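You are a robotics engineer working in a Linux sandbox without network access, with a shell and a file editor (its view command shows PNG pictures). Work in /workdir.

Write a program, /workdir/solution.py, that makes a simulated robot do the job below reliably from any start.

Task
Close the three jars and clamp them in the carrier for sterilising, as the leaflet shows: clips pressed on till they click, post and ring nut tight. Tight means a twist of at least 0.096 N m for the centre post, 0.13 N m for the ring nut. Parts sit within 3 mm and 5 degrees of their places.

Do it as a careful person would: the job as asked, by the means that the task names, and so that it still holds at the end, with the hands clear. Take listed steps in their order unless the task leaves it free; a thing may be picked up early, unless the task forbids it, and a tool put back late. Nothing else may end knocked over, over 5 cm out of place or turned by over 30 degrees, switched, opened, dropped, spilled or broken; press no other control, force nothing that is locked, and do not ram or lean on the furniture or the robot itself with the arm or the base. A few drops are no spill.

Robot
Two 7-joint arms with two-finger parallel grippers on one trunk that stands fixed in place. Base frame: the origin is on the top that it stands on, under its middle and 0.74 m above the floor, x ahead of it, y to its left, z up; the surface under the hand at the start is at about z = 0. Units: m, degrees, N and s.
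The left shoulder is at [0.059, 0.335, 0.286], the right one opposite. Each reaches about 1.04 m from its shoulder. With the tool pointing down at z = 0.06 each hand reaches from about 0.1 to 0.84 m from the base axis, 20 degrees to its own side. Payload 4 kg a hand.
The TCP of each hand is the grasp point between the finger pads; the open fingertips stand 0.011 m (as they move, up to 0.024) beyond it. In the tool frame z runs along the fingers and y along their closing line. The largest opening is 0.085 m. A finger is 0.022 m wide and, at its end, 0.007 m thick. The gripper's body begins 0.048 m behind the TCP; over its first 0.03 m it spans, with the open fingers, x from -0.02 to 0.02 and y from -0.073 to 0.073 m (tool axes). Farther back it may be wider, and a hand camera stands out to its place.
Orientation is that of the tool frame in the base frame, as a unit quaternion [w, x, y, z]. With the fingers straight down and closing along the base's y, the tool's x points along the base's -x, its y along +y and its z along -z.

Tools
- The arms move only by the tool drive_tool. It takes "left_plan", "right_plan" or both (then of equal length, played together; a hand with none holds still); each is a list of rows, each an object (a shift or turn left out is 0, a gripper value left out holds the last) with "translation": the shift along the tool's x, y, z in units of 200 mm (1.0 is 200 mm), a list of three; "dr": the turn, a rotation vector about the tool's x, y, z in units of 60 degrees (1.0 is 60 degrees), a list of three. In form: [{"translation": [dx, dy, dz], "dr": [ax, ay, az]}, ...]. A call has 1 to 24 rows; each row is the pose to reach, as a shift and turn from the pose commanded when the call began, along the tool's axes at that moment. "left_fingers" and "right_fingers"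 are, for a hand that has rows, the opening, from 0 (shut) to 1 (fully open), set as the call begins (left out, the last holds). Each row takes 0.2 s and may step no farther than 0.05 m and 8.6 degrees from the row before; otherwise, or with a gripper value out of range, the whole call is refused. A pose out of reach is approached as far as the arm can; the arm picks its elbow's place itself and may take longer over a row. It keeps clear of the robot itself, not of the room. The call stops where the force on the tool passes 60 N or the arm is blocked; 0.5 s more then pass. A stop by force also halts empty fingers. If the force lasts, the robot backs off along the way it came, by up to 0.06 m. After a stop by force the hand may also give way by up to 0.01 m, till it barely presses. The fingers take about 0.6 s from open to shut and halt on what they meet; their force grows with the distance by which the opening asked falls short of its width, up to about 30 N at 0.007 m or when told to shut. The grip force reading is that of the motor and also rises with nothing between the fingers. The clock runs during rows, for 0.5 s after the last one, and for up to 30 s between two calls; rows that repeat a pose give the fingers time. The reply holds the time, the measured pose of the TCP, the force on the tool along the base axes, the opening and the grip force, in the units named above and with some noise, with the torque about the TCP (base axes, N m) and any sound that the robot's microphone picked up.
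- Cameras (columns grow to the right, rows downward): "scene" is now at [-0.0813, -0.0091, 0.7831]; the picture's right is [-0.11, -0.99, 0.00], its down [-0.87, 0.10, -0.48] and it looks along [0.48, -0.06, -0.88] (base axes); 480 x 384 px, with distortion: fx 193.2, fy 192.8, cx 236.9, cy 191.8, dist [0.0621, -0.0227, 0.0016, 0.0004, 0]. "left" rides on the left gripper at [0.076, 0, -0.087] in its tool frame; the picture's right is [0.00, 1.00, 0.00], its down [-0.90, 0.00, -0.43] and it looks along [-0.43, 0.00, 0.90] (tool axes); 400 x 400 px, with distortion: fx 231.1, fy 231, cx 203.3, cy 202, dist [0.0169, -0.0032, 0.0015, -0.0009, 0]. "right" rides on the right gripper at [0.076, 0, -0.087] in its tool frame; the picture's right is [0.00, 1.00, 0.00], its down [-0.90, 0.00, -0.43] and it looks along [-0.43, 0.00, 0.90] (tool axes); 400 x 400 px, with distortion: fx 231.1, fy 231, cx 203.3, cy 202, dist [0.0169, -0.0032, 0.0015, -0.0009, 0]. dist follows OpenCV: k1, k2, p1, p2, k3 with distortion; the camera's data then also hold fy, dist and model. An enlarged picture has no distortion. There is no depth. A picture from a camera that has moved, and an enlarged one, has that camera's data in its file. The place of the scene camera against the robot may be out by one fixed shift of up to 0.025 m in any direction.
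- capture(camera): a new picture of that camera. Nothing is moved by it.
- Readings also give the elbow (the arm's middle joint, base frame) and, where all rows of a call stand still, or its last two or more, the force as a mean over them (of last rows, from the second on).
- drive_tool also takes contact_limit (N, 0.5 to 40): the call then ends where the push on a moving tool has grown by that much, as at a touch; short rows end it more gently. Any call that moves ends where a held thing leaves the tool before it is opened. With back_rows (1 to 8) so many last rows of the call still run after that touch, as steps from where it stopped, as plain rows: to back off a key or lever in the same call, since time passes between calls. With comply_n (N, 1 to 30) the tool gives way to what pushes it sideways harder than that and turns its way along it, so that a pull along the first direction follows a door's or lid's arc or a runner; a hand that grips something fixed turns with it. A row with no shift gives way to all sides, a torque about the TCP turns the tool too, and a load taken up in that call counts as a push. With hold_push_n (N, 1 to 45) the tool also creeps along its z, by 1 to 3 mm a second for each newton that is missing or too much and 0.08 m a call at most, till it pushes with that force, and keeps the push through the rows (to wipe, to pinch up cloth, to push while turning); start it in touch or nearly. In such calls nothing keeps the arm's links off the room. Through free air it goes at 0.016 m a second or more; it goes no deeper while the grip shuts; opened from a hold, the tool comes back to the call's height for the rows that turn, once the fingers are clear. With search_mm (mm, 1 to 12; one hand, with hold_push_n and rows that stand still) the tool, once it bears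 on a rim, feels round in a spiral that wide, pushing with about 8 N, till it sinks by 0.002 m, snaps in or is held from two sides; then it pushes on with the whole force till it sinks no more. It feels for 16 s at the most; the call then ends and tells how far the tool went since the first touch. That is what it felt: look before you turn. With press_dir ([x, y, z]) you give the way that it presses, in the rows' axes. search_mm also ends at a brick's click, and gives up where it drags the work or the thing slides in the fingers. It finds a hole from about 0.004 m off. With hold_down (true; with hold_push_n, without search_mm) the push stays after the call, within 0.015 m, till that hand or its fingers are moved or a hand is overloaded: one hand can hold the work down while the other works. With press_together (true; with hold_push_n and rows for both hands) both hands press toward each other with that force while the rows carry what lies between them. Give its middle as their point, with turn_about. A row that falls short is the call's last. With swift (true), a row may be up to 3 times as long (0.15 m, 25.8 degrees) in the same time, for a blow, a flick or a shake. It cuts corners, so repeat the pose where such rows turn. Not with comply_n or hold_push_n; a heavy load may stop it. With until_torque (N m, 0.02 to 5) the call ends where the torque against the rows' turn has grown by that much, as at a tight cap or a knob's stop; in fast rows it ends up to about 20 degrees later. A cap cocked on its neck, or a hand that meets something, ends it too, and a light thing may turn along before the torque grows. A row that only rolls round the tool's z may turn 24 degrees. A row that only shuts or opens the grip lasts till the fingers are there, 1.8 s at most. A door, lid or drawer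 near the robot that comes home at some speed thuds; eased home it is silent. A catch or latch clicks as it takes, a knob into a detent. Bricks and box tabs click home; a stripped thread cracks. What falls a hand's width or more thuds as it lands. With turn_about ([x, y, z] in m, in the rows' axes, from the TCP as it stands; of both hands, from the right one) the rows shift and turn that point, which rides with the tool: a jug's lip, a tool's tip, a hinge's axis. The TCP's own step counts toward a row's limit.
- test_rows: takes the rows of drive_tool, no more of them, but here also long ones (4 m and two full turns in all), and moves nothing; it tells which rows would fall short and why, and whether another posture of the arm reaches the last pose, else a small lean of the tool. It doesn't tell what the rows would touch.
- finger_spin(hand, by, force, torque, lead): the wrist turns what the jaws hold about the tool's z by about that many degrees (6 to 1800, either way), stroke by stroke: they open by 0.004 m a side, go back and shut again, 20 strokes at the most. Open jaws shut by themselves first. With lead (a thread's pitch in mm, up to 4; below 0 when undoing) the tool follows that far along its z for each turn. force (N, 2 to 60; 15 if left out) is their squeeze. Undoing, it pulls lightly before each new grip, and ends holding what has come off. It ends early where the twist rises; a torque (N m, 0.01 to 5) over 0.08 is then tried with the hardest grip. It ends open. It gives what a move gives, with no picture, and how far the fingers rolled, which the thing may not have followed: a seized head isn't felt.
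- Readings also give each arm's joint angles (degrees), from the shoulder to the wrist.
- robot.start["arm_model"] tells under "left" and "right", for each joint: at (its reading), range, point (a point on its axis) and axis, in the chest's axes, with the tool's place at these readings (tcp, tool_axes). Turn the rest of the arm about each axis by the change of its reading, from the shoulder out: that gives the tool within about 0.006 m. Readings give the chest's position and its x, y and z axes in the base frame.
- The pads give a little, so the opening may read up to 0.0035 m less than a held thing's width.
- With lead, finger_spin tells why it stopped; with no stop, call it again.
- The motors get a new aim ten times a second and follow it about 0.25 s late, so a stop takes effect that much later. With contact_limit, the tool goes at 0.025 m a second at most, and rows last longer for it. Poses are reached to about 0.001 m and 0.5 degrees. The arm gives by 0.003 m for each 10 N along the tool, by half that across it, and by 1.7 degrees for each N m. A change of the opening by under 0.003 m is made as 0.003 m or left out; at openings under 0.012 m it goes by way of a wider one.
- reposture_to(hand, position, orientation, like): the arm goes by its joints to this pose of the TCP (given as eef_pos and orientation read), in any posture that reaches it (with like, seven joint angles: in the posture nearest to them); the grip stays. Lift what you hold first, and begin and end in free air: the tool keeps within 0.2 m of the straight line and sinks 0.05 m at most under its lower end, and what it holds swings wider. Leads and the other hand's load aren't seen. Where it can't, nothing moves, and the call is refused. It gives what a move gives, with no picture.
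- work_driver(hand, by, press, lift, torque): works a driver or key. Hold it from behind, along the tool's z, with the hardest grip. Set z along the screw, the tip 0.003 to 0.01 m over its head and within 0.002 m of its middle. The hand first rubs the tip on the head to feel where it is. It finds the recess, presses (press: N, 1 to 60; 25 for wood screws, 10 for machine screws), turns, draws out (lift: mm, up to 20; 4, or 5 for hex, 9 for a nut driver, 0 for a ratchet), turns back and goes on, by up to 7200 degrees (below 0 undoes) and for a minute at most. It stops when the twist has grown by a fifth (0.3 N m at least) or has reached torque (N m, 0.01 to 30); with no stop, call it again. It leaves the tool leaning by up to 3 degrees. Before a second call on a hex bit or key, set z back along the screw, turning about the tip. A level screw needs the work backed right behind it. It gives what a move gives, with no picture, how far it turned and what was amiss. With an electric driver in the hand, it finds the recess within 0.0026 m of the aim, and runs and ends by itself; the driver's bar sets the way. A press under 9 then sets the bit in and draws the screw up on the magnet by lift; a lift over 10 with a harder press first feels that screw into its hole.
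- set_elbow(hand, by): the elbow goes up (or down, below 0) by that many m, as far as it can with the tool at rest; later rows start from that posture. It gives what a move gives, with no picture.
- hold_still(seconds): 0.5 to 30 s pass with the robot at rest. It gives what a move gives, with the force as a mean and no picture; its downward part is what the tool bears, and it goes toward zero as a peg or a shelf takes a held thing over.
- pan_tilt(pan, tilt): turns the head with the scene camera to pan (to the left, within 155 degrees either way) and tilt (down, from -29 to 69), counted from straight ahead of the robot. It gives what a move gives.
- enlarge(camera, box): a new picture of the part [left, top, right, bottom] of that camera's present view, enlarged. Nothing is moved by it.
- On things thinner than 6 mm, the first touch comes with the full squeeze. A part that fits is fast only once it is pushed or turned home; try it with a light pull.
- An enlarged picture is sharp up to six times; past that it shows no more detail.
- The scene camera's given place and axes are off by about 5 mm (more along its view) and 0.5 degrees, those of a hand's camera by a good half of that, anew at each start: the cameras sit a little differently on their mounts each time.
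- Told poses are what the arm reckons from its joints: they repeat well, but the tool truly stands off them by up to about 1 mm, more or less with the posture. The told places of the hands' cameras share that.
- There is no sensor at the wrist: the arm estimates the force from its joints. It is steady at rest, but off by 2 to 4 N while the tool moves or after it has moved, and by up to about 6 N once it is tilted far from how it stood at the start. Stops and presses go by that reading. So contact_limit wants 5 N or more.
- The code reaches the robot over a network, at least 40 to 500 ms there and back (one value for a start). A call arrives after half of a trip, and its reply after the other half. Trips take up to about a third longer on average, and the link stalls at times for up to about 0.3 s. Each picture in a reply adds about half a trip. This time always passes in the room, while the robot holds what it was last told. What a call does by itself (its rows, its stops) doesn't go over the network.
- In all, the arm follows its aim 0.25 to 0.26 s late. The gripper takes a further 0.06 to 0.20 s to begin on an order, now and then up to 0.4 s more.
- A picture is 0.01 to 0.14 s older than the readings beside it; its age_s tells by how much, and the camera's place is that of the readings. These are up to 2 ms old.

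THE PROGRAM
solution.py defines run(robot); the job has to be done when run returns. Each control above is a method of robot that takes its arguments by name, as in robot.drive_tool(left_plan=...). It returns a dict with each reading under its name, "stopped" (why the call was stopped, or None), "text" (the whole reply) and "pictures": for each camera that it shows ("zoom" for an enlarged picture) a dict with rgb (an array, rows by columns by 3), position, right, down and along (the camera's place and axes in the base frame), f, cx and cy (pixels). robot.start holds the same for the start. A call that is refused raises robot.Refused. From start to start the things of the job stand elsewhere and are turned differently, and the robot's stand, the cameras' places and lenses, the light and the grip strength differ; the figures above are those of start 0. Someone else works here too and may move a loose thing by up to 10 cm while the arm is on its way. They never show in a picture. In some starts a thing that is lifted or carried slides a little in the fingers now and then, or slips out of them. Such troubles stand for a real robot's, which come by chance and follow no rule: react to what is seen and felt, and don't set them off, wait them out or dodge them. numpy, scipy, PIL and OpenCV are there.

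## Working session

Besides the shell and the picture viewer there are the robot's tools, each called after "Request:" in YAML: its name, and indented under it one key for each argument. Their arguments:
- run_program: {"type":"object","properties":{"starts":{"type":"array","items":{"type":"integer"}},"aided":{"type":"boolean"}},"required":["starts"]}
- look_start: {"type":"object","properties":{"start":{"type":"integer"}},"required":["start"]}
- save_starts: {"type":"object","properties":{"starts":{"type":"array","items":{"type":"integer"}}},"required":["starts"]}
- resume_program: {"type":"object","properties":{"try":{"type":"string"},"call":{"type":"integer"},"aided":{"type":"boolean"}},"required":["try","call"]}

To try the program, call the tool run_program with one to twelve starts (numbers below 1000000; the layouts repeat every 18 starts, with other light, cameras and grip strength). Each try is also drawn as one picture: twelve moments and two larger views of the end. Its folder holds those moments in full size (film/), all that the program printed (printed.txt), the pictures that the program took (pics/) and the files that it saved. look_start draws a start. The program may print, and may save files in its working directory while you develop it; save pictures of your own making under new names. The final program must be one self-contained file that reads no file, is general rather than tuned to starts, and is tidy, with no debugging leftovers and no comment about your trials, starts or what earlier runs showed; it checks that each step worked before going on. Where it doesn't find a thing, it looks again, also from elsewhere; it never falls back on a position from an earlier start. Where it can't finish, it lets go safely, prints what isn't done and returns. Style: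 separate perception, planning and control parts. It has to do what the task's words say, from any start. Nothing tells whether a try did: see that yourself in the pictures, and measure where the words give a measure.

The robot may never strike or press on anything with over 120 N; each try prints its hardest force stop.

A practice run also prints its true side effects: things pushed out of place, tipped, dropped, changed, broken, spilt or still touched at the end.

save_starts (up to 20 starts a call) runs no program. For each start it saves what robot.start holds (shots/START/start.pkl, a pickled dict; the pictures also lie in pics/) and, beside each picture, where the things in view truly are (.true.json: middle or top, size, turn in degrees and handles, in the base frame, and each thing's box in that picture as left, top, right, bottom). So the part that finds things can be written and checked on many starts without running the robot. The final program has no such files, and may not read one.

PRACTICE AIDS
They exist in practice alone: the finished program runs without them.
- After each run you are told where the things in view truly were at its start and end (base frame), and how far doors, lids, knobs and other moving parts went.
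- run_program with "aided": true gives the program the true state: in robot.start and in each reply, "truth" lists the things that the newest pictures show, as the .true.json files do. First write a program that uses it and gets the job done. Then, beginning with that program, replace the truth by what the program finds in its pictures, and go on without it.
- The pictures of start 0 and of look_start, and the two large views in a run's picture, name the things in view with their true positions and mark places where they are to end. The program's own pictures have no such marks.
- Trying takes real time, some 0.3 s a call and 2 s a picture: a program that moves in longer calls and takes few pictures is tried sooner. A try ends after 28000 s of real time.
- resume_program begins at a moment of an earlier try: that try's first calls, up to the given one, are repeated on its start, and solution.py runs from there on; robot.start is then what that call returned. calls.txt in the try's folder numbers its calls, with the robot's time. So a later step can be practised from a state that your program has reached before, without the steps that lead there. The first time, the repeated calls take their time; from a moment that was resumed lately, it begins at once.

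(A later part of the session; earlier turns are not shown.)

```bash
cd /workdir; cat src/20_parts.py; cat src/46_grips.py; cat dev/dbg.py | head -120
```

```text
# ======================================================================================
# The parts
# ======================================================================================

def block(xs, ys, zs, pose=np.eye(4)):
    return Box(xs, ys, zs, pose, scale=MM)


class Kind:
    """A kind of part, in a frame that has z up and its origin under the middle when it stands.

    solids give its shape; where it is of glass, shown are the edges that can be seen and opaque
    what hides things. A turn about z by period leaves it as it was (0: any turn does).
    rests are the directions in its frame that may point up when it lies on the table.
    colour is a hue, the spread of that hue and the least saturation.
    Rounded edges make it look smaller than it is: looks is the share that shows and the doubt about that.
    """

    def __init__(self, name, solids, period, rests=(Z,), colour=None, shown=None, opaque=None, spacing=2 * MM,
                 looks=(0.996, 0.005)):
        self.name, self.solids, self.period, self.rests, self.colour = name, solids, period, unit(rests), colour
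        self.opaque = solids if opaque is None else opaque
        self.edges = np.concatenate([solid.edges(spacing) for solid in shown or solids])
        self.surface = np.concatenate([solid.surface(1.5 * spacing) for solid in solids])
        self.hull = self.surface[ConvexHull(self.surface).vertices]
        self.extents = np.c_[self.hull.min(0), self.hull.max(0)]
        self.middle = self.extents.mean(1) * (1 if period == 360 else Z)
        self.radius = norm(self.hull - self.middle).max()
        self.outline = self.surface[::len(self.surface) // 150 + 1]
        share, self.doubt = looks
        self.edges[:, :3] = self.middle + share * (self.edges[:, :3] - self.middle)
        self.edges[:, 6] *= share


RED, ORANGE, BRASS, GREEN, PALE_GREEN = (7, 7, 0.45), (18, 6, 0.7), (41, 8, 0.78), (143, 25, 0.33), (130, 45, 0.16)
BOARD_TOP, STICK_HEIGHT = 10 * MM, 8 * MM
CARRIER_ON_BOARD = shift(0.04, 0, BOARD_TOP) @ turn(Z, 60)
RING_PLACES = [turn(Z, angle) @ shift(57 * MM, 0, 0) for angle in (0, 120, 240)]

BOARD = Kind("board", [block((-150, 150), (-350, 350), (0, 10))], 180, spacing=8 * MM)
STICKS = Kind("sticks", [block((-30, 30), (side * 8, side * 14), (-STICK_HEIGHT / MM, 0)) for side in (1, -1)], 180)
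CARRIER = Kind("carrier", [Cylinder(98, (0, 6.5)), Cylinder(95, (6.5, 8.7)), Cylinder(11, (8.7, 14.3)),
                           Cylinder(4, (14.3, 29)), *(Cylinder(31.2, (8.7, 18.7), 29, ring) for ring in RING_PLACES)],
               120, spacing=4 * MM, looks=(0.996, 0.002))
POST = Kind("post", [Cylinder(9, (0, 97.5)), Cylinder(4, (97.5, 123)), Cylinder(2.9, (123, 124.3))],
            0, (Z, X), BRASS, looks=(0.995, 0.02))
JAR = Kind("jar", [Cylinder(27.5, (0, 66.5)), Cylinder(31, (66.5, 70.5)), Cylinder(22.5, (70.5, 80))],
           0, (Z, X + 0.05 * Z, -Z), RED, opaque=[Cylinder(24.9, (4.5, 59.5))], looks=(0.998, 0.002),
           shown=[Cylinder(24.9, (4.5, 59.5)), Cylinder(27.5, (1, 65)), Circle(31, 66.5), Circle(31, 70.5),
                  Circle(22.7, 70.5), Circle(21.4, 79.8), Circle(20, 78)])
SEAL = Kind("seal", [Cylinder(30.5, (0, 2.5), 23.1), block((30, 37.7), (-5, 5), (0, 2.5))],
            360, colour=ORANGE, looks=(1.0, 0.002))
LID = Kind("lid", [Cylinder(30.7, (0, 12.3)), Cylinder(12.1, (12.3, 15))],
           0, (Z, -Z), PALE_GREEN, opaque=[], looks=(0.993, 0.003),
           shown=[Cylinder(30.7, (0.2, 10.7)), Circle(29, 12.4), Circle(24.6, 0), Circle(23.7, 7.8),
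                  Circle(12.1, 12.3), Circle(12.1, 15)])
CLIP = Kind("clip", [block((-34, 34), (-7, 7), (26, 28)), block((-9, 9), (-7, 7), (38, 40)),
                     *(block((side * a, side * b), (-7, 7), zs) for side in (1, -1)
                       for a, b, zs in ((32.4, 34, (0, 26)), (30.4, 32.4, (1, 3)), (7, 9, (28, 38))))],
            180, (Z, Y, X, -Z))
HOLDER = Kind("holder", [Cylinder(14, (0, 16.2), 4.4),
                         *(block((12, 65.8), (-7.5, 7.5), (0.5, 3.8), turn(Z, angle)) for angle in (0, 120, 240))],
              120, (Z, -Z), GREEN, looks=(0.997, 0.012))
NUT = Kind("nut", [Cylinder(13.9, (0, 14.1)), Cylinder(12, (14.1, 17.2)),
                   Torus(15.9, 6.4, shift(0, 0, 34.1 * MM) @ turn(X, 90))],
           180, (Z, Y - 0.29 * Z, Y + 0.8 * X, Y - 0.8 * X), BRASS)

JAR_REVERSED = turned_about(np.eye(4), 32 * MM * Z, X, 180)
STOCK = {SEAL: 3, HOLDER: 1, JAR: 3, LID: 3, NUT: 1, POST: 1, CLIP: 3}


class Part:
    """One thing on the table, with its pose as last seen; it is lost while that pose is not to be trusted."""

    def __init__(self, kind, pose):
        self.kind, self.pose = kind, pose
        self.held = self.lost = self.fitted = False

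    def middle(self):
        return carry(self.pose, self.kind.middle)

    def placed(self, solids):
        return [moved(solid, self.pose) for solid in solids]

    def tilt(self):
        return angle_between(self.pose[:3, 2], Z)

    def foot(self):
        return carry(self.pose, self.kind.hull)[:, 2].min()

    def bounds(self):
        return Box(*self.kind.extents, self.pose)


# ======================================================================================
# Planning: grips
# ======================================================================================

DOWN = np.diag([-1.0, 1, -1, 1])
BACK_OFF = 0.045


def backed_off(tool, distance=BACK_OFF):
    return tool @ shift(0, 0, -distance)


def lifted(pose, height):
    return shift(0, 0, height) @ pose


def pitch(tools):
    return angle_between(tools[..., :3, 2], -Z)


class Grip:
    """A way to hold a kind of part: the tool's pose in the part's frame, and the width between the pads.

    seats tells whether the part can be fitted to its place with this grip. approach is the tool's pose before
    the fingers close; where it differs, they turn the part in line as they do.
    """

    def __init__(self, fingertips, width, seats, cost):
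        self.pose = self.approach = backed_off(fingertips, fingertip(width))
        self.width, self.opening, self.seats, self.cost = width, min(width + 12 * MM, FULL_OPENING), seats, cost

    def askew(self, axis, angle):
        twin = copy.copy(self)
        twin.approach = self.pose @ turned_about(np.eye(4), (fingertip(self.width) - 6 * MM) * Z, axis, angle)
        twin.opening, twin.cost = self.opening + 0.35 * MM * angle, self.cost + 5 * angle
        return twin

    def fits_round(self, kind):
        """Whether the open hand comes in without touching the part."""
        way = np.array([inverse(backed_off(self.approach, back)) for back in (0, 0.01, 0.02)])
        return nearest(empty_hand(self.opening).solids, carry(way, kind.surface)).min() > 2 * MM


def grip_family(width, tips, turns=range(0, 360, 15), axes=np.eye(4), seats=False, cost=0):
    """Grips from above some axes, closing along their y and turned about their z.

    Each tip gives the tool's lean towards x and the x and z of the fingertips; lengths are in millimetres.
    """
    return [Grip(axes @ turn(Z, angle) @ shift(x * MM, 0, z * MM) @ turn(Y, lean) @ DOWN, width * MM, seats, cost)
            for angle in turns for lean, x, z in tips]


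def both_ways(*tips):
    return [(side * lean, side * x, z) for lean, x, z in tips for side in ((1, -1) if lean else (1,))]


def leg_pinches():
    """Grips on one leg of a clip, from its edge or its tip; they get it out of a corner."""
    tips = [(lean, *(11 * heading(lean)[:2] - (22.5, 5.5))) for lean in range(0, 91, 15)]
    tips += [(-15, -9, -2.7), (-30, -6, 0)]
    return [grip for leg, side, flip in itertools.product((1, -1), repeat=3) for grip in grip_family(
        3.6, [(flip * lean, flip * x, z) for lean, x, z in tips], (90 - 90 * flip,),
        frame(leg * 32.2 * MM * X, -side * X, side * Y), cost=150)]


ALONG_X, ALONG_Y = (90, 270), (0, 180)
TAB_TIPS = [(0, 44.5, -4), (-15, 45.1, -1.2), (-25, 45.5, 0.6), (-29, 45.5, 1.4), (-35, 45.5, 2.5)]
GRIPS = {
    POST: grip_family(18, [(0, 0, 70)], seats=True)
    + grip_family(18, [(35, 1, 66), (45, 0, 66), (55, -1, 66), (90, -7, 55)]),
    JAR: grip_family(62, [(0, 0, 58)], seats=True) + grip_family(62, both_ways((15, 0, 59)), seats=True, cost=40)
    + grip_family(55, [(40, 0, 20), (47, -3, 22), (55, -5, 26)])
    + grip_family(55, both_ways((70, -8, 30), (90, -8, 36), (110, -8, 40), (135, -5, 36))),
    SEAL: grip_family(10, TAB_TIPS, (0,), seats=True)
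    + grip_family(10, [(-lean, -x, z) for lean, x, z in TAB_TIPS], (180,), seats=True, cost=60)
    + grip_family(10, [(0, 44.5, 0.7), (-15, 44, 3.5)], (0,), seats=True, cost=400)
    + grip_family(10, [(0, -44.5, 0.7), (15, -44, 3.5)], (180,), seats=True, cost=460),
    LID: grip_family(61.4, [(0, 0, 2.5)], seats=True)
    + grip_family(61.4, both_ways((15, -3, 5), (25, -4, 6.7), (35, -5, 8.5), (45, -5.5, 10)), seats=True, cost=60),
    CLIP: grip_family(18, [(0, 0, 28.8)], ALONG_X, seats=True)
    + grip_family(68, both_ways((35, 3.5, 12), (45, 2.3, 12), (55, 0.8, 13), (70, -1.7, 16), (90, -5.5, 15),
                                (110, -1.7, 16)), ALONG_X)
    + grip_family(18, both_ways((35, 3.5, 32.3), (45, 2.3, 34.8), (90, -5.5, 40.5)), ALONG_X, cost=40)
    + grip_family(14, both_ways((0, 0, 20), (15, 0, 21), (30, 0, 22), (45, 0, 22)), ALONG_Y)
    + [grip for side in (1, -1) for grip in grip_family(
        14, both_ways((0, 0, -5.5), (15, 0, -2.7), (28, 0, -0.4)), ALONG_Y, shift(0, 0, 33 * MM) @ turn(X, side * 90))]
    + leg_pinches(),
    HOLDER: grip_family(28, both_ways((0, 0, 5.5), (15, 0, 8.2)), seats=True),
    NUT: grip_family(6.4, [(0, 0, 19)], ALONG_Y, seats=True) + grip_family(6.4, both_ways((25, 0, 32)), ALONG_Y)
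    + grip_family(27.8, both_ways((75, -3, 7.5), (90, -6, 7), (105, -4, 6)), range(0, 360, 10)),
}
SEAL_PRESSES = [grip_family(52, [(0, 0, 2.5)], (side * 45, side * 225)) for side in (1, -1)]
SAFE_LEANS = {NUT: (0, 12, 22), JAR: (0, 10)}


@functools.cache
def skew_grips(kind):
    """Grips that come in askew on the thin places of a kind, for where there is no room for any other."""
    grips = [grip.askew(turn(Y, way)[:3, 0], angle) for grip in GRIPS[kind] if grip.width < 15 * MM
             for angle in (18, 33) for way in range(0, 360, 45)]
    return [grip for grip in grips if grip.fits_round(kind)]


import sys, resource, pickle, time, json, os, base64, traceback, glob
from PIL import Image, ImageDraw
np.set_printoptions(precision=1,suppress=True,linewidth=200)
KINDS={k.name:k for k in (BOARD,STICKS,CARRIER,POST,JAR,SEAL,LID,CLIP,HOLDER,NUT)}
class D:
    t0=time.time(); setbacks=0; n=0; t=0.0; truth=[]; lines=[]; fits=[]; job=None; pics=0; things={}
def log(*a,loud=False):
    s=f'[{D.n}|{D.t:.0f}s] '+' '.join(str(x) for x in a)
    with open('log.txt','a') as f: f.write(s+'\n')
    if loud: print(s)
def pp(pose):
    return '(%.1f,%.1f,%.1f|y%.1f t%.1f)'%(*(pose[:3,3]*1e3),bearing(pose[:3,0]),angle_between(pose[:3,2],Z))
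def true_near(kind,point):
    c=[t for t in D.truth if t['name'].split()[-1]==kind.name or (kind is CARRIER and 'base' in t['name'])]
    if not c: return ''
    t=min(c,key=lambda t:norm(np.array(t['centre'])-point))
    return 'TRUE(%.0f,%.0f,%.0f|y%.0f t%.0f z%.0f-%.0f)'%(*(np.array(t['centre'])*1e3),t.get('yaw',0),t.get('tilt',0),*(np.array(t['foot_top_z'])*1e3))
_call=Link.call
def call(self,name,**k):
    D.n+=1; self.before=self.readings
    try: r=_call(self,name,**k)
    except Setback as e: log('!! REFUSED',str(e)[:140],loud=True); raise
    D.t=r.get('time_s',D.t)
    if name in('drive_tool','reposture_to'):
        with open('moves.pkl','ab') as f: pickle.dump((D.n,name,k,{a:b for a,b in self.before.items() if 'joint' in a or 'eef' in a or 'orient' in a},{a:b for a,b in r.items() if 'joint' in a or 'eef' in a or 'orient' in a or a=='stopped'}),f)
    if D.t>globals().get('SIM_LIMIT',3200) or time.time()-D.t0>60*globals().get('REAL_LIMIT',110): raise Enough('out of time')
    if r.get('truth'): D.truth=r['truth']
    D.camera=k.get('camera')
    extra=[l for l in r['text'].split('\n') if l and not l.startswith(('left_','right_','chest','head','time_s')) and 'joints allow' not in l]
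    side='left' if 'left_plan' in k else 'right' if 'right_plan' in k else k.get('hand')
    if side:
        opts={a.replace(side+'_',''):round(b,3) for a,b in k.items() if not a.endswith('plan') and a not in('position','orientation','like','hand')}
        log('    .',name[:5],side[0],len(k.get(side+'_plan',())),opts or '',np.array(r[side+'_eef_pos'])*1e3,'F',r[side+'_wrist_force'],'Mz',r[side+'_moment'][2],'o',r[side+'_opening'],'g',r[side+'_gripper_force'],[e[:110] for e in extra] or '')
        if r.get('stopped') and not({'contact_limit','until_torque','torque','search_mm'}&set(k)): log('!!',name,r['stopped'][:100],loud=True); log('   posture',r[side+'_joint angles'])
    return r
Link.call=call
_pinit=Picture.__init__
def pinit(self,data,camera,tool=np.eye(4),hand=()):
    _pinit(self,data,camera,tool,hand); self.n=D.n
    os.makedirs('p',exist_ok=True)
    pickle.dump(dict(data={k:(np.asarray(v) if k=='rgb' else v) for k,v in data.items()},side=D.camera,tool=tool,mount=camera.mount,error=camera.error,cast=camera.cast,hand=[(s.half,s.pose) for s in hand],truth=D.truth),open(f'p/{D.n}.pkl','wb'))
Picture.__init__=pinit
def overlay(fit,tag,k=2):
    ims=[]
    for t in fit.traces:
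        miss,w=t.match(fit.pose,0.0004)
        im=(255*(t.picture.rgb/255)**(1/1.3)).astype(np.uint8); im=cv2.resize(im,None,fx=k,fy=k,interpolation=cv2.INTER_CUBIC)
        for p,ww in zip(t.pixels,w):
            cv2.circle(im,tuple(int(round(v*16)) for v in (p+0.5)*k-0.5),int(16*1.0),(0,255,255) if ww>0.35 else (255,0,255),-1,cv2.LINE_AA,4)
        ims.append(im[:800,:800])
    if ims:
        os.makedirs('o',exist_ok=True); h=min(i.shape[0] for i in ims)
        Image.fromarray(np.concatenate([i[:h] for i in ims],1)).save(f'o/{D.n:04d}_{tag}.jpg',quality=88)
def state(job):
    parts=job.crew.space.parts
    return dict(n=D.n,board=job.crew.space.board,parts=[(p.kind.name,p.pose,p.held,p.lost,p.fitted) for p in parts],
        seats=[parts.index(s.part) if s.part in parts else None for s in job.seats],model=job.link.robot.start['arm_model'],
        arms=[dict(aim=a.aim,error=a.camera.error,mount=a.camera.mount,cast=a.camera.cast,rest=a.rest_posture,resting=a.resting,opening=a.load.opening,hold=a.load.hold,part=parts.index(a.load.part) if a.load.part else None) for a in job.crew.arms])
_fit=Lookout.fit
def fit(self,part,pictures,ties,guess=None,**o):
    f=_fit(self,part,pictures,ties,guess,**o); tag=('held_' if part.held else '')+part.kind.name
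    log('  fit',tag,'%.2f/%d c%.2f'%(f.score,f.support,clarity(f)),pp(f.pose),'d',(carry(f.pose,part.kind.middle)-carry(f.guess,part.kind.middle))*1e3,'%.1f'%gap(f.pose,f.guess)[1],true_near(part.kind,part.middle()))
    overlay(f,tag+str(len(glob.glob(f'o/{D.n:04d}_*')))); pickle.dump(dict(kind=part.kind.name,guess=f.guess,pose=f.pose,ties=ties,pics=[p.n for p in pictures],held=part.held,parts=[(p.kind.name,p.pose,p.held,p.lost,p.fitted) for p in self.space.parts if p is not part]),open(f'p/fit{D.n}_{tag}.pkl','wb'))
    return f
Lookout.fit=fit
_identify=best_fit
def best_fit(kind,point,pictures,*a,**k):
    f=_identify(kind,point,pictures,*a,**k); ok=clarity(f)
    log('  identify',kind.name,'%.2f'%f.score,'c%.2f'%ok,pp(f.pose),'mid',carry(f.pose,kind.middle)*1e3,true_near(kind,point),[p.n for p in pictures]); overlay(f,'id_'+kind.name,1)
    return f
def traced(cls,name,say,loud=False):
    inner=getattr(cls,name)
    def outer(self,*a,**k):
        c=time.process_time()
        try: r=inner(self,*a,**k)
        except Setback as e:
            log(name,'SETBACK',e); raise
        log(name,say(self,r,*a),'cpu %.1f'%(time.process_time()-c),loud=loud); return r
    setattr(cls,name,outer)
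def say_move(m): return f'{m.arm.side} {m.part.kind.name} {pp(m.part.pose)} w{m.grip.width*1e3:.0f}/{gap(m.grip.pose,m.grip.approach)[1]:.0f} pitch {pitch(m.part.pose@m.grip.approach):.0f}->{pitch(m.goals[0]@m.grip.pose):.0f} {"SEAT" if m.seat else "DOWN"} {pp(m.goals[0])} cost {m.cost:.0f}'
traced(Planner,'next_move',lambda s,r,*a:say_move(r))
traced(Lookout,'calibrate',lambda s,r,arm:f'{arm.side} {arm.camera.error[:3,3]*1e3} {turn_vector(np.eye(4),arm.camera.error).round(2).tolist()} carrier {pp(s.carrier.pose)}')
traced(Lookout,'survey',lambda s,r:f'board {pp(s.space.board)} missing {[k.name for k in STOCK if s.missing(k)]}',loud=True)
traced(Handler,'lower',lambda s,r,*a:'%.1f mm above'%(r*1e3))
traced(Handler,'press',lambda s,r,*a:'%.1f mm above'%(r*1e3))
traced(Handler,'pick',lambda s,r,*a:'')
traced(Lookout,'follow_leads',lambda s,r,scan,places:f'{len(places)} places missing {[k.name for k in STOCK if s.missing(k)]}')
traced(Lookout,'inspect',lambda s,r,kind,place:f'{kind.name} {place*1e3} missing {s.missing(kind)}')
traced(Lookout,'find_carrier',lambda s,r,*a:pp(s.carrier.pose))
_tighten=Fitter.tighten
def tighten(stroke,thread):
    L=[]
    def s2(left): L.append(stroke(left)); return L[-1]
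    r=_tighten(s2,thread); log('strokes',' '.join('%.0f%s'%(a,'!'*b) for a,b in L)); log('tighten %.0f'%r[0],' '.join('%.0f%s'%(a,'!'*b) for a,b in L if b),r[1],loud=True); return r
Fitter.tighten=staticmethod(tighten)
_seat=Lookout.check_seat
def check_seat(self,part): log('check_seat'); return _seat(self,part)
Lookout.check_seat=check_seat
_let=Handler.let_go
def let_go(arm,opening):
    part=arm.load.part; _let(arm,opening)
    if part and part.kind in(POST,LID,CLIP,NUT) and part.pose[2,3]>0.02: D.job.lookout.fit(part,[arm.shoot(part.middle(),part.kind.radius+0.01)],leeway(4,6))
Handler.let_go=staticmethod(let_go)
_jinit=Job.__init__
def jinit(self,robot): _jinit(self,robot); D.job=self
Job.__init__=jinit
traced(Handler,'line_up',lambda s,r,*a:pp(r))
def say_hold(s,r,arm,*a):
    l=arm.load; return 'hold %s seen %s'%(pp(l.hold),pp(l.seen))
traced(Lookout,'measure_hold',say_hold)
_follow=Lookout.follow_hold
def follow(self,arm):
    l=arm.load; _follow(self,arm)
    if arm.load is not l: log('SLID',l.part.kind.name,(carry(arm.load.hold,l.part.kind.middle)-carry(l.hold,l.part.kind.middle))*1e3,turn_vector(l.hold,arm.load.hold),loud=True)
Lookout.follow_hold=follow
traced(Arm,'view',lambda s,r,*a:s.side)
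class Enough(Exception): pass
_clear=Handler.clear_hand
def clear(self,arm):
    if not sys.exc_info()[0]: return _clear(self,arm)
```

```bash
cd /workdir; awk -F'[][|]' '$2>=950 && $2<=985' runs/030_start22/log.txt | cut -c1-260; grep -n "snap" runs/030_start22/log.txt | cut -c1-200; ls runs/030_start22 runs/030_start22/o | grep -E "^09[5-7]|txt|png"
```

```text
[950|2021s]     . drive l 1 {'fingers': 0.035} [416.  135.5  63.5] F [1.3, -1.0, -0.1] Mz 0.05 o 0.0179 g 36.4 
[952|2022s]   fit clip 0.77/225 c1.18 (415.8,135.7,10.4|y149.8 t0.0) d [-0.1  0.7  0.4] 0.1 TRUE(416,135,30|y-30 t0 z10-50)
[952|2022s]   fit held_clip 0.77/227 c1.18 (416.1,136.1,10.4|y149.9 t0.9) d [0.1 0.1 0.4] 0.9 TRUE(416,135,30|y-30 t0 z10-50)
[952|2022s] measure_hold hold (0.1,-0.3,53.5|y-90.0 t180.0) seen (0.6,-0.2,53.1|y-90.2 t179.1) cpu 0.2
[953|2025s]     . drive l 4  [415.9 135.3  88.5] F [0.5, -1.6, -0.4] Mz -0.18 o 0.0179 g 37.2 
[955|2026s]   fit held_clip 0.79/226 c1.22 (415.9,135.9,35.3|y149.9 t0.9) d [-0. -0.  0.] 0.0 TRUE(416,135,55|y-30 t0 z35-75)
[955|2026s]   fit held_clip 0.79/225 c1.22 (415.9,135.8,35.1|y149.8 t1.1) d [-0.1 -0.1 -0.2] 0.3 TRUE(416,135,55|y-30 t0 z35-75)
[955|2026s] pick  cpu 1.3
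[956|2031s]     . drive l 12  [ 385.9 -105.2  175.7] F [1.2, -0.9, -0.8] Mz 0.04 o 0.0179 g 36.8 
[958|2032s]   fit held_clip 0.73/226 c0.96 (386.6,-104.7,122.6|y90.7 t1.0) d [-0.  0.  0.] 0.0 TRUE(386,-105,142|y-89 t0 z122-162)
[958|2032s]   fit held_clip 0.73/226 c0.94 (386.9,-104.7,122.9|y90.7 t1.4) d [0.2 0.1 0.3] 0.5 TRUE(386,-105,142|y-89 t0 z122-162)
[959|2032s]   fit jar 0.51/452 c0.07 (385.6,-104.3,19.1|y-75.2 t0.0) d [-0.3  0.3  0.4] 0.0 TRUE(382,-103,59|y50 t0 z19-99)
[960|2036s]     . drive l 3  [ 385.4 -104.4  163.7] F [0.7, -0.4, 0.1] Mz 0.08 o 0.0179 g 36.5 
[962|2037s]   fit held_clip 0.74/226 c0.84 (386.0,-104.3,110.8|y90.7 t1.0) d [-0.  0.  0.] 0.0 TRUE(386,-104,131|y-89 t0 z110-151)
[962|2037s]   fit held_clip 0.75/226 c0.79 (386.3,-104.3,111.3|y90.7 t1.3) d [0.3 0.1 0.5] 0.4 TRUE(386,-104,131|y-89 t0 z110-151)
[962|2037s]   fit held_clip 0.75/226 c0.79 (386.3,-104.3,111.3|y90.7 t1.3) d [0.3 0.1 5.5] 0.4 TRUE(386,-104,131|y-89 t0 z110-151)
[962|2037s]   fit held_clip 0.75/226 c0.79 (386.3,-104.3,111.2|y90.7 t1.3) d [ 0.3  0.1 10.5] 0.4 TRUE(386,-104,131|y-89 t0 z110-151)
[962|2037s]   fit held_clip 0.32/237 c0.23 (385.5,-104.2,98.7|y90.6 t1.2) d [0.3 0.  2.9] 2.1 TRUE(386,-104,131|y-89 t0 z110-151)
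[962|2037s]   fit held_clip 0.27/248 c0.26 (385.0,-104.5,90.7|y90.7 t2.2) d [ 0.1 -0.1 -0.1] 3.0 TRUE(386,-104,131|y-89 t0 z110-151)
[962|2037s]   fit held_clip 0.49/87 c0.49 (365.1,-104.5,115.7|y90.5 t27.9) d [ 2.3  0.2 -0.2] 4.8 TRUE(386,-104,131|y-89 t0 z110-151)
[962|2037s]   fit held_clip 0.54/211 c0.70 (379.5,-104.2,109.5|y91.1 t7.9) d [ 3.4  0.1 -2.1] 3.2 TRUE(386,-104,131|y-89 t0 z110-151)
[962|2037s]   fit held_clip 0.45/244 c0.36 (394.3,-104.0,113.0|y90.6 t14.2) d [-3.1  0.2  0.9] 1.3 TRUE(386,-104,131|y-89 t0 z110-151)
[962|2037s]   fit held_clip 0.21/291 c0.16 (406.6,-103.6,109.9|y91.0 t24.2) d [-0.7  0.2 -5.6] 1.0 TRUE(386,-104,131|y-89 t0 z110-151)
[962|2037s] line_up (385.6,-104.3,81.7|y90.3 t0.0) cpu 1.6
[963|2041s]     . drive l 13 {'contact_limit': 6.0} [ 385.2 -104.4  157.4] F [-0.4, -1.3, -0.2] Mz 0.1 o 0.0179 g 36.5 ['stopped in row 5 (left hand): the force on the tool changed by as much as was asked; the commanded pose now li']
[963|2041s] lower 22.2 mm above cpu 0.0
[964|2042s]     . drive l 2  [ 386.7 -104.6  164.7] F [-0.9, -0.8, -0.8] Mz -0.21 o 0.0179 g 36.8 
[965|2044s]     . drive l 13 {'contact_limit': 6.0} [ 386.6 -104.9  157.6] F [0.2, -0.8, 0.6] Mz 0.17 o 0.0179 g 36.8 ['stopped in row 4 (left hand): the force on the tool changed by as much as was asked; the commanded pose now li']
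[965|2044s] lower 22.4 mm above cpu 0.0
[966|2046s]     . drive l 2  [ 384.5 -104.8  164.2] F [0.6, -1.3, -0.9] Mz -0.05 o 0.0179 g 37.5 
[967|2049s]     . drive l 13 {'contact_limit': 6.0} [ 384.9 -104.4  134.7] F [0.3, -1.3, 0.9] Mz 0.14 o 0.0179 g 36.9 ['stopped in row 13 (left hand): the force on the tool changed by as much as was asked; the commanded pose now l']
[967|2049s] lower -0.5 mm above cpu 0.0
[968|2051s]     . drive l 6 {'hold_push_n': 15} [ 385.4 -104.9  134.6] F [-0.9, 0.2, 15.1] Mz 0.05 o 0.0179 g 36.8 
[969|2053s]     . drive l 6 {'hold_push_n': 25} [ 386.2 -105.7  134.5] F [-1.9, 2.3, 24.6] Mz 0.05 o 0.0179 g 36.6 
[970|2056s]     . drive l 6 {'hold_push_n': 35} [ 386.8 -106.7  133.8] F [-4.4, 4.1, 35.5] Mz 0.06 o 0.0179 g 36.3 
[971|2058s]     . drive l 6 {'hold_push_n': 45} [ 387.7 -107.7  132.8] F [-5.3, 4.4, 45.0] Mz 0.09 o 0.0179 g 36.4 
[971|2058s] CLEAR HAND <run_path>.Setback: the clip does not click
[972|2060s]     . drive l 3 {'contact_limit': 20} [ 384.9 -104.1  135.2] F [-1.5, -1.2, 0.3] Mz -0.1 o 0.0179 g 36.7 
[974|2061s]   fit held_clip 0.48/198 c0.51 (385.6,-103.5,82.2|y90.6 t0.9) d [-0.1  0.1  0.1] 0.0 TRUE(385,-104,104|y-89 t1 z83-124)
[974|2061s]   fit held_clip 0.68/207 c0.93 (385.0,-103.3,85.0|y90.5 t1.0) d [0.  0.2 2.9] 1.9 TRUE(385,-104,104|y-89 t1 z83-124)
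[974|2061s] SLID clip [-0.  -0.2 -3. ] [ 1.9 -0.1 -0.1]
[975|2066s]     . drive l 11  [415.8 135.2  80.1] F [0.5, 0.2, 0.1] Mz 0.12 o 0.0179 g 36.8 
[977|2067s]   fit held_clip 0.76/222 c1.13 (416.5,136.4,30.0|y149.8 t0.9) d [ 0.1  0.  -0. ] 0.0 TRUE(417,135,48|y-30 t1 z28-69)
[977|2067s]   fit held_clip 0.79/225 c1.18 (416.5,136.1,28.8|y149.8 t1.4) d [-0.1 -0.4 -1.2] 0.6 TRUE(417,135,48|y-30 t1 z28-69)
[978|2071s]     . drive l 10 {'contact_limit': 6.0} [416.1 134.4  62.2] F [0.0, -0.4, 0.9] Mz -0.01 o 0.0179 g 36.5 ['stopped in row 9 (left hand): the force on the tool changed by as much as was asked; the commanded pose now li']
[978|2071s] lower 1.7 mm above cpu 0.0
[979|2072s]     . drive l 1 {'fingers': 0.447} [416.1 134.3  62.1] F [0.2, -1.1, 0.8] Mz -0.01 o 0.0381 g 0.1 
[980|2074s]     . drive l 3  [415.3 132.5 107.3] F [0.8, -0.7, -0.7] Mz -0.23 o 0.0381 g 0.0 
[981|2076s]     . drive l 4  [350.   98.2 198.7] F [0.7, -0.6, -0.7] Mz -0.16 o 0.0381 g 0.1 
[983|2078s] view left cpu 0.7
[984|2081s]     . drive l 6  [362.8 285.8 220.1] F [-0.6, -2.6, -2.1] Mz 0.02 o 0.0381 g 0.0 
756:[761|1612s]     . drive r 6 {'hold_push_n': 25} [388.6  -6.9 135.8] F [-4.8, -2.7, 23.7] Mz -0.13 o 0.0179 g 36.3 ['heard: snap']
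858:[860|1820s]     . drive r 6 {'hold_push_n': 25} [302.3 -54.6 135.3] F [-1.1, 0.2, 24.6] Mz 0.1 o 0.0179 g 37.2 ['heard: snap']
calls.txt
film.png
log.txt
printed.txt
0952_clip0.jpg
0952_held_clip1.jpg
0955_held_clip0.jpg
0955_held_clip1.jpg
0958_held_clip0.jpg
0958_held_clip1.jpg
0959_jar0.jpg
0962_held_clip0.jpg
0962_held_clip1.jpg
0962_held_clip2.jpg
0962_held_clip3.jpg
0962_held_clip4.jpg
0962_held_clip5.jpg
0962_held_clip6.jpg
0962_held_clip7.jpg
0962_held_clip8.jpg
0962_held_clip9.jpg
0974_held_clip0.jpg
0974_held_clip1.jpg
0977_held_clip0.jpg
0977_held_clip1.jpg
```

```bash
cd /workdir; awk -F'[][|]' '$2>=758 && $2<=766' runs/030_start22/log.txt | grep -E "drive|repos" | cut -c1-200; echo; awk -F'[][|]' '$2>=626 && $2<=634' runs/030_start100/log.txt | grep -E "drive|repos" | cut -c1-200; grep -E "carrier|jar 0" runs/030_start22/log.txt | cut -c1-170 | tail -32
```

```text
[759|1607s]     . drive r 13 {'contact_limit': 6.0} [388.1  -7.  137.2] F [0.9, 0.4, 2.3] Mz -0.12 o 0.0179 g 37.2 ['stopped in row 11 (right hand): the force on the tool changed by as much as was ask
[760|1610s]     . drive r 6 {'hold_push_n': 15} [388.9  -7.  136.7] F [-1.5, -0.7, 15.3] Mz -0.12 o 0.0179 g 36.7 
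[761|1612s]     . drive r 6 {'hold_push_n': 25} [388.6  -6.9 135.8] F [-4.8, -2.7, 23.7] Mz -0.13 o 0.0179 g 36.3 ['heard: snap']
[762|1614s]     . drive r 1 {'fingers': 0.353} [388.6  -7.3 135.8] F [0.5, 0.0, 1.5] Mz -0.01 o 0.0301 g 0.0 
[763|1616s]     . drive r 3  [388.7  -8.1 169.7] F [0.3, 1.2, 0.9] Mz 0.04 o 0.0301 g 0.2 

[626|1202s]     . drive r 13 {'contact_limit': 6.0} [434.8  -5.5 136.3] F [1.7, 0.8, 0.9] Mz -0.11 o 0.018 g 36.1 ['stopped in row 12 (right hand): the force on the tool changed by as much as was aske
[627|1204s]     . drive r 6 {'hold_push_n': 15} [435.   -5.1 136.1] F [-0.3, -1.8, 14.5] Mz -0.13 o 0.018 g 35.2 
[628|1206s]     . drive r 6 {'hold_push_n': 25} [435.3  -5.1 135.8] F [-2.7, -2.8, 24.9] Mz -0.19 o 0.018 g 36.1 
[629|1208s]     . drive r 6 {'hold_push_n': 35} [436.   -4.3 133.8] F [-5.0, -4.6, 35.3] Mz -0.16 o 0.018 g 36.1 ['heard: snap']
[630|1211s]     . drive r 1 {'fingers': 0.353} [435.3  -4.7 134.2] F [1.6, 0.4, -0.8] Mz -0.18 o 0.03 g 0.1 
[631|1212s]     . drive r 3  [434.8  -6.3 159.7] F [1.8, 0.0, -1.8] Mz -0.02 o 0.03 g 0.1 
[474|1095s]   fit jar 0.44/708 c0.80 (301.0,-53.9,15.9|y-15.5 t3.4) d [ 1.2  0.1 -2.8] 3.4 TRUE(298,-55,59|y-44 t0 z19-99)
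[479|1103s]   fit jar 0.54/772 c1.23 (168.8,140.0,10.9|y-3.1 t0.0) d [0.3 0.2 0.9] 0.0 TRUE(169,140,50|y122 t0 z10-90)
[485|1113s]   fit jar 0.54/756 c1.23 (169.0,140.2,11.0|y-3.1 t0.0) d [0.2 0.1 1. ] 0.0 TRUE(169,140,50|y122 t0 z10-90)
[485|1113s]   fit held_jar 0.55/756 c1.26 (168.8,140.3,11.2|y-3.1 t0.4) d [ 0.  -0.   1.2] 0.4 TRUE(169,140,50|y122 t0 z10-90)
[488|1117s]   fit held_jar 0.53/756 c1.18 (169.1,140.2,36.1|y-3.1 t0.4) d [-0.  0.  0.] 0.0 TRUE(169,140,75|y122 t0 z35-115)
[488|1117s]   fit held_jar 0.53/756 c1.29 (169.0,140.4,36.1|y-3.1 t0.5) d [-0.1  0.1 -0. ] 0.1 TRUE(169,140,75|y122 t0 z35-115)
[491|1124s]   fit held_jar 0.54/756 c1.43 (382.5,-103.3,49.2|y-75.2 t0.5) d [-0.  0.  0.] 0.0 TRUE(383,-103,88|y50 t0 z48-128)
[491|1124s]   fit held_jar 0.55/753 c1.44 (382.4,-103.3,49.4|y-75.2 t0.6) d [-0.1 -0.1  0.2] 0.1 TRUE(383,-103,88|y50 t0 z48-128)
[492|1124s]   fit carrier 0.51/374 c0.54 (354.1,-55.0,10.9|y60.3 t0.0) d [-0.4 -0.3  0.9] 0.7 TRUE(355,-55,25|y-90 t0 z10-39)
[495|1129s]   fit held_jar 0.54/756 c1.31 (382.7,-103.4,37.3|y-75.2 t0.5) d [-0.  0.  0.] 0.0 TRUE(383,-103,76|y50 t0 z36-116)
[495|1129s]   fit held_jar 0.55/752 c1.32 (382.7,-103.5,37.5|y-75.2 t0.5) d [-0.1 -0.1  0.2] 0.1 TRUE(383,-103,76|y50 t0 z36-116)
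[500|1137s]   fit jar 0.59/742 c1.43 (382.2,-104.6,20.7|y-75.2 t0.3) d [-0.5 -0.2  2. ] 0.3 TRUE(384,-103,59|y50 t0 z19-99)
[518|1170s]   fit jar 0.68/585 c1.46 (383.4,-7.5,19.9|y30.1 t0.0) d [-0.4 -2.1  1.2] 0.0 TRUE(384,-7,59|y176 t0 z19-99)
[558|1243s]   fit jar 0.60/595 c1.20 (298.0,-54.6,19.7|y-15.5 t0.0) d [ 0.5 -0.2  1. ] 0.0 TRUE(298,-55,59|y-44 t0 z19-99)
[600|1323s]   fit jar 0.69/20 c0.43 (382.7,-102.4,18.8|y-75.2 t0.0) d [-0.1  1.8  0.1] 0.0 TRUE(384,-103,59|y50 t0 z19-99)
[603|1328s]   fit jar 0.63/149 c0.16 (383.2,-102.5,19.3|y-75.2 t0.0) d [0.3 1.7 0.6] 0.0 TRUE(384,-103,59|y50 t0 z19-99)
[646|1407s]   fit jar 0.55/505 c0.69 (387.7,-7.1,19.6|y30.1 t0.0) d [4.3 0.4 0.9] 0.0 TRUE(384,-7,59|y176 t0 z19-99)
[673|1453s]   fit jar 0.56/429 c0.13 (301.7,-55.4,18.9|y-15.5 t0.0) d [ 3.6 -0.8  0.2] 0.0 TRUE(298,-55,59|y-44 t0 z19-99)
[699|1497s]   fit jar 0.51/541 c0.69 (385.9,-104.6,17.8|y-75.2 t0.0) d [ 2.8 -2.1 -0.9] 0.0 TRUE(384,-103,59|y50 t0 z19-99)
[755|1598s]   fit jar 0.59/489 c0.18 (387.8,-6.6,19.4|y30.1 t0.0) d [0.1 0.5 0.7] 0.0 TRUE(384,-7,59|y176 t0 z19-99)
[853|1806s]   fit jar 0.65/493 c0.17 (301.6,-55.1,19.1|y-15.5 t0.0) d [-0.   0.3  0.4] 0.0 TRUE(298,-55,59|y-44 t0 z19-99)
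[959|2032s]   fit jar 0.51/452 c0.07 (385.6,-104.3,19.1|y-75.2 t0.0) d [-0.3  0.3  0.4] 0.0 TRUE(382,-103,59|y50 t0 z19-99)
[1012|2131s]   fit jar 0.19/347 c0.23 (386.3,-101.8,19.3|y-75.2 t0.0) d [0.7 2.4 0.6] 0.0 TRUE(390,-94,55|y-16 t78 z4-105)
[1015|2136s]   fit jar 0.26/387 c0.27 (383.8,-103.7,19.5|y-75.2 t0.0) d [-1.8  0.6  0.8] 0.0 TRUE(390,-94,55|y-16 t78 z4-105)
[1060|2216s]   fit jar 0.32/415 c0.23 (382.8,-103.3,18.8|y-75.2 t0.0) d [-1.   0.4  0.1] 0.0 TRUE(396,-99,55|y-60 t75 z3-106)
[1099|2285s]   fit jar 0.27/447 c0.19 (385.7,-106.2,17.7|y-75.2 t0.0) d [ 2.9 -2.9 -1. ] 0.0 TRUE(396,-99,55|y-60 t75 z3-106)
[1138|2354s]   fit jar 0.26/455 c0.27 (385.9,-106.8,17.9|y-75.2 t0.0) d [ 0.2 -0.6 -0.8] 0.0 TRUE(396,-99,55|y-60 t75 z3-106)
[1177|2427s]   fit jar 0.30/406 c0.17 (384.2,-105.8,19.3|y-75.2 t0.0) d [-1.6  1.   0.6] 0.0 TRUE(396,-99,55|y-60 t75 z3-106)
[1216|2497s]   fit jar 0.27/434 c0.15 (383.1,-105.7,19.0|y-75.2 t0.0) d [-1.1  0.1  0.3] 0.0 TRUE(396,-99,55|y-60 t75 z3-106)
[1254|2564s]   fit jar 0.27/443 c0.20 (385.3,-106.6,17.8|y-75.2 t0.0) d [ 2.2 -0.9 -0.9] 0.0 TRUE(396,-99,55|y-60 t75 z3-106)
[1292|2631s]   fit jar 0.25/463 c0.28 (385.8,-107.1,18.4|y-75.2 t0.0) d [ 0.5 -0.5 -0.3] 0.0 TRUE(396,-99,55|y-60 t75 z3-106)
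[1295|2635s]   fit jar 0.28/438 c0.30 (386.3,-105.7,17.8|y-75.2 t0.0) d [ 1.1  0.9 -0.9] 0.0 TRUE(396,-99,55|y-60 t75 z3-106)
```

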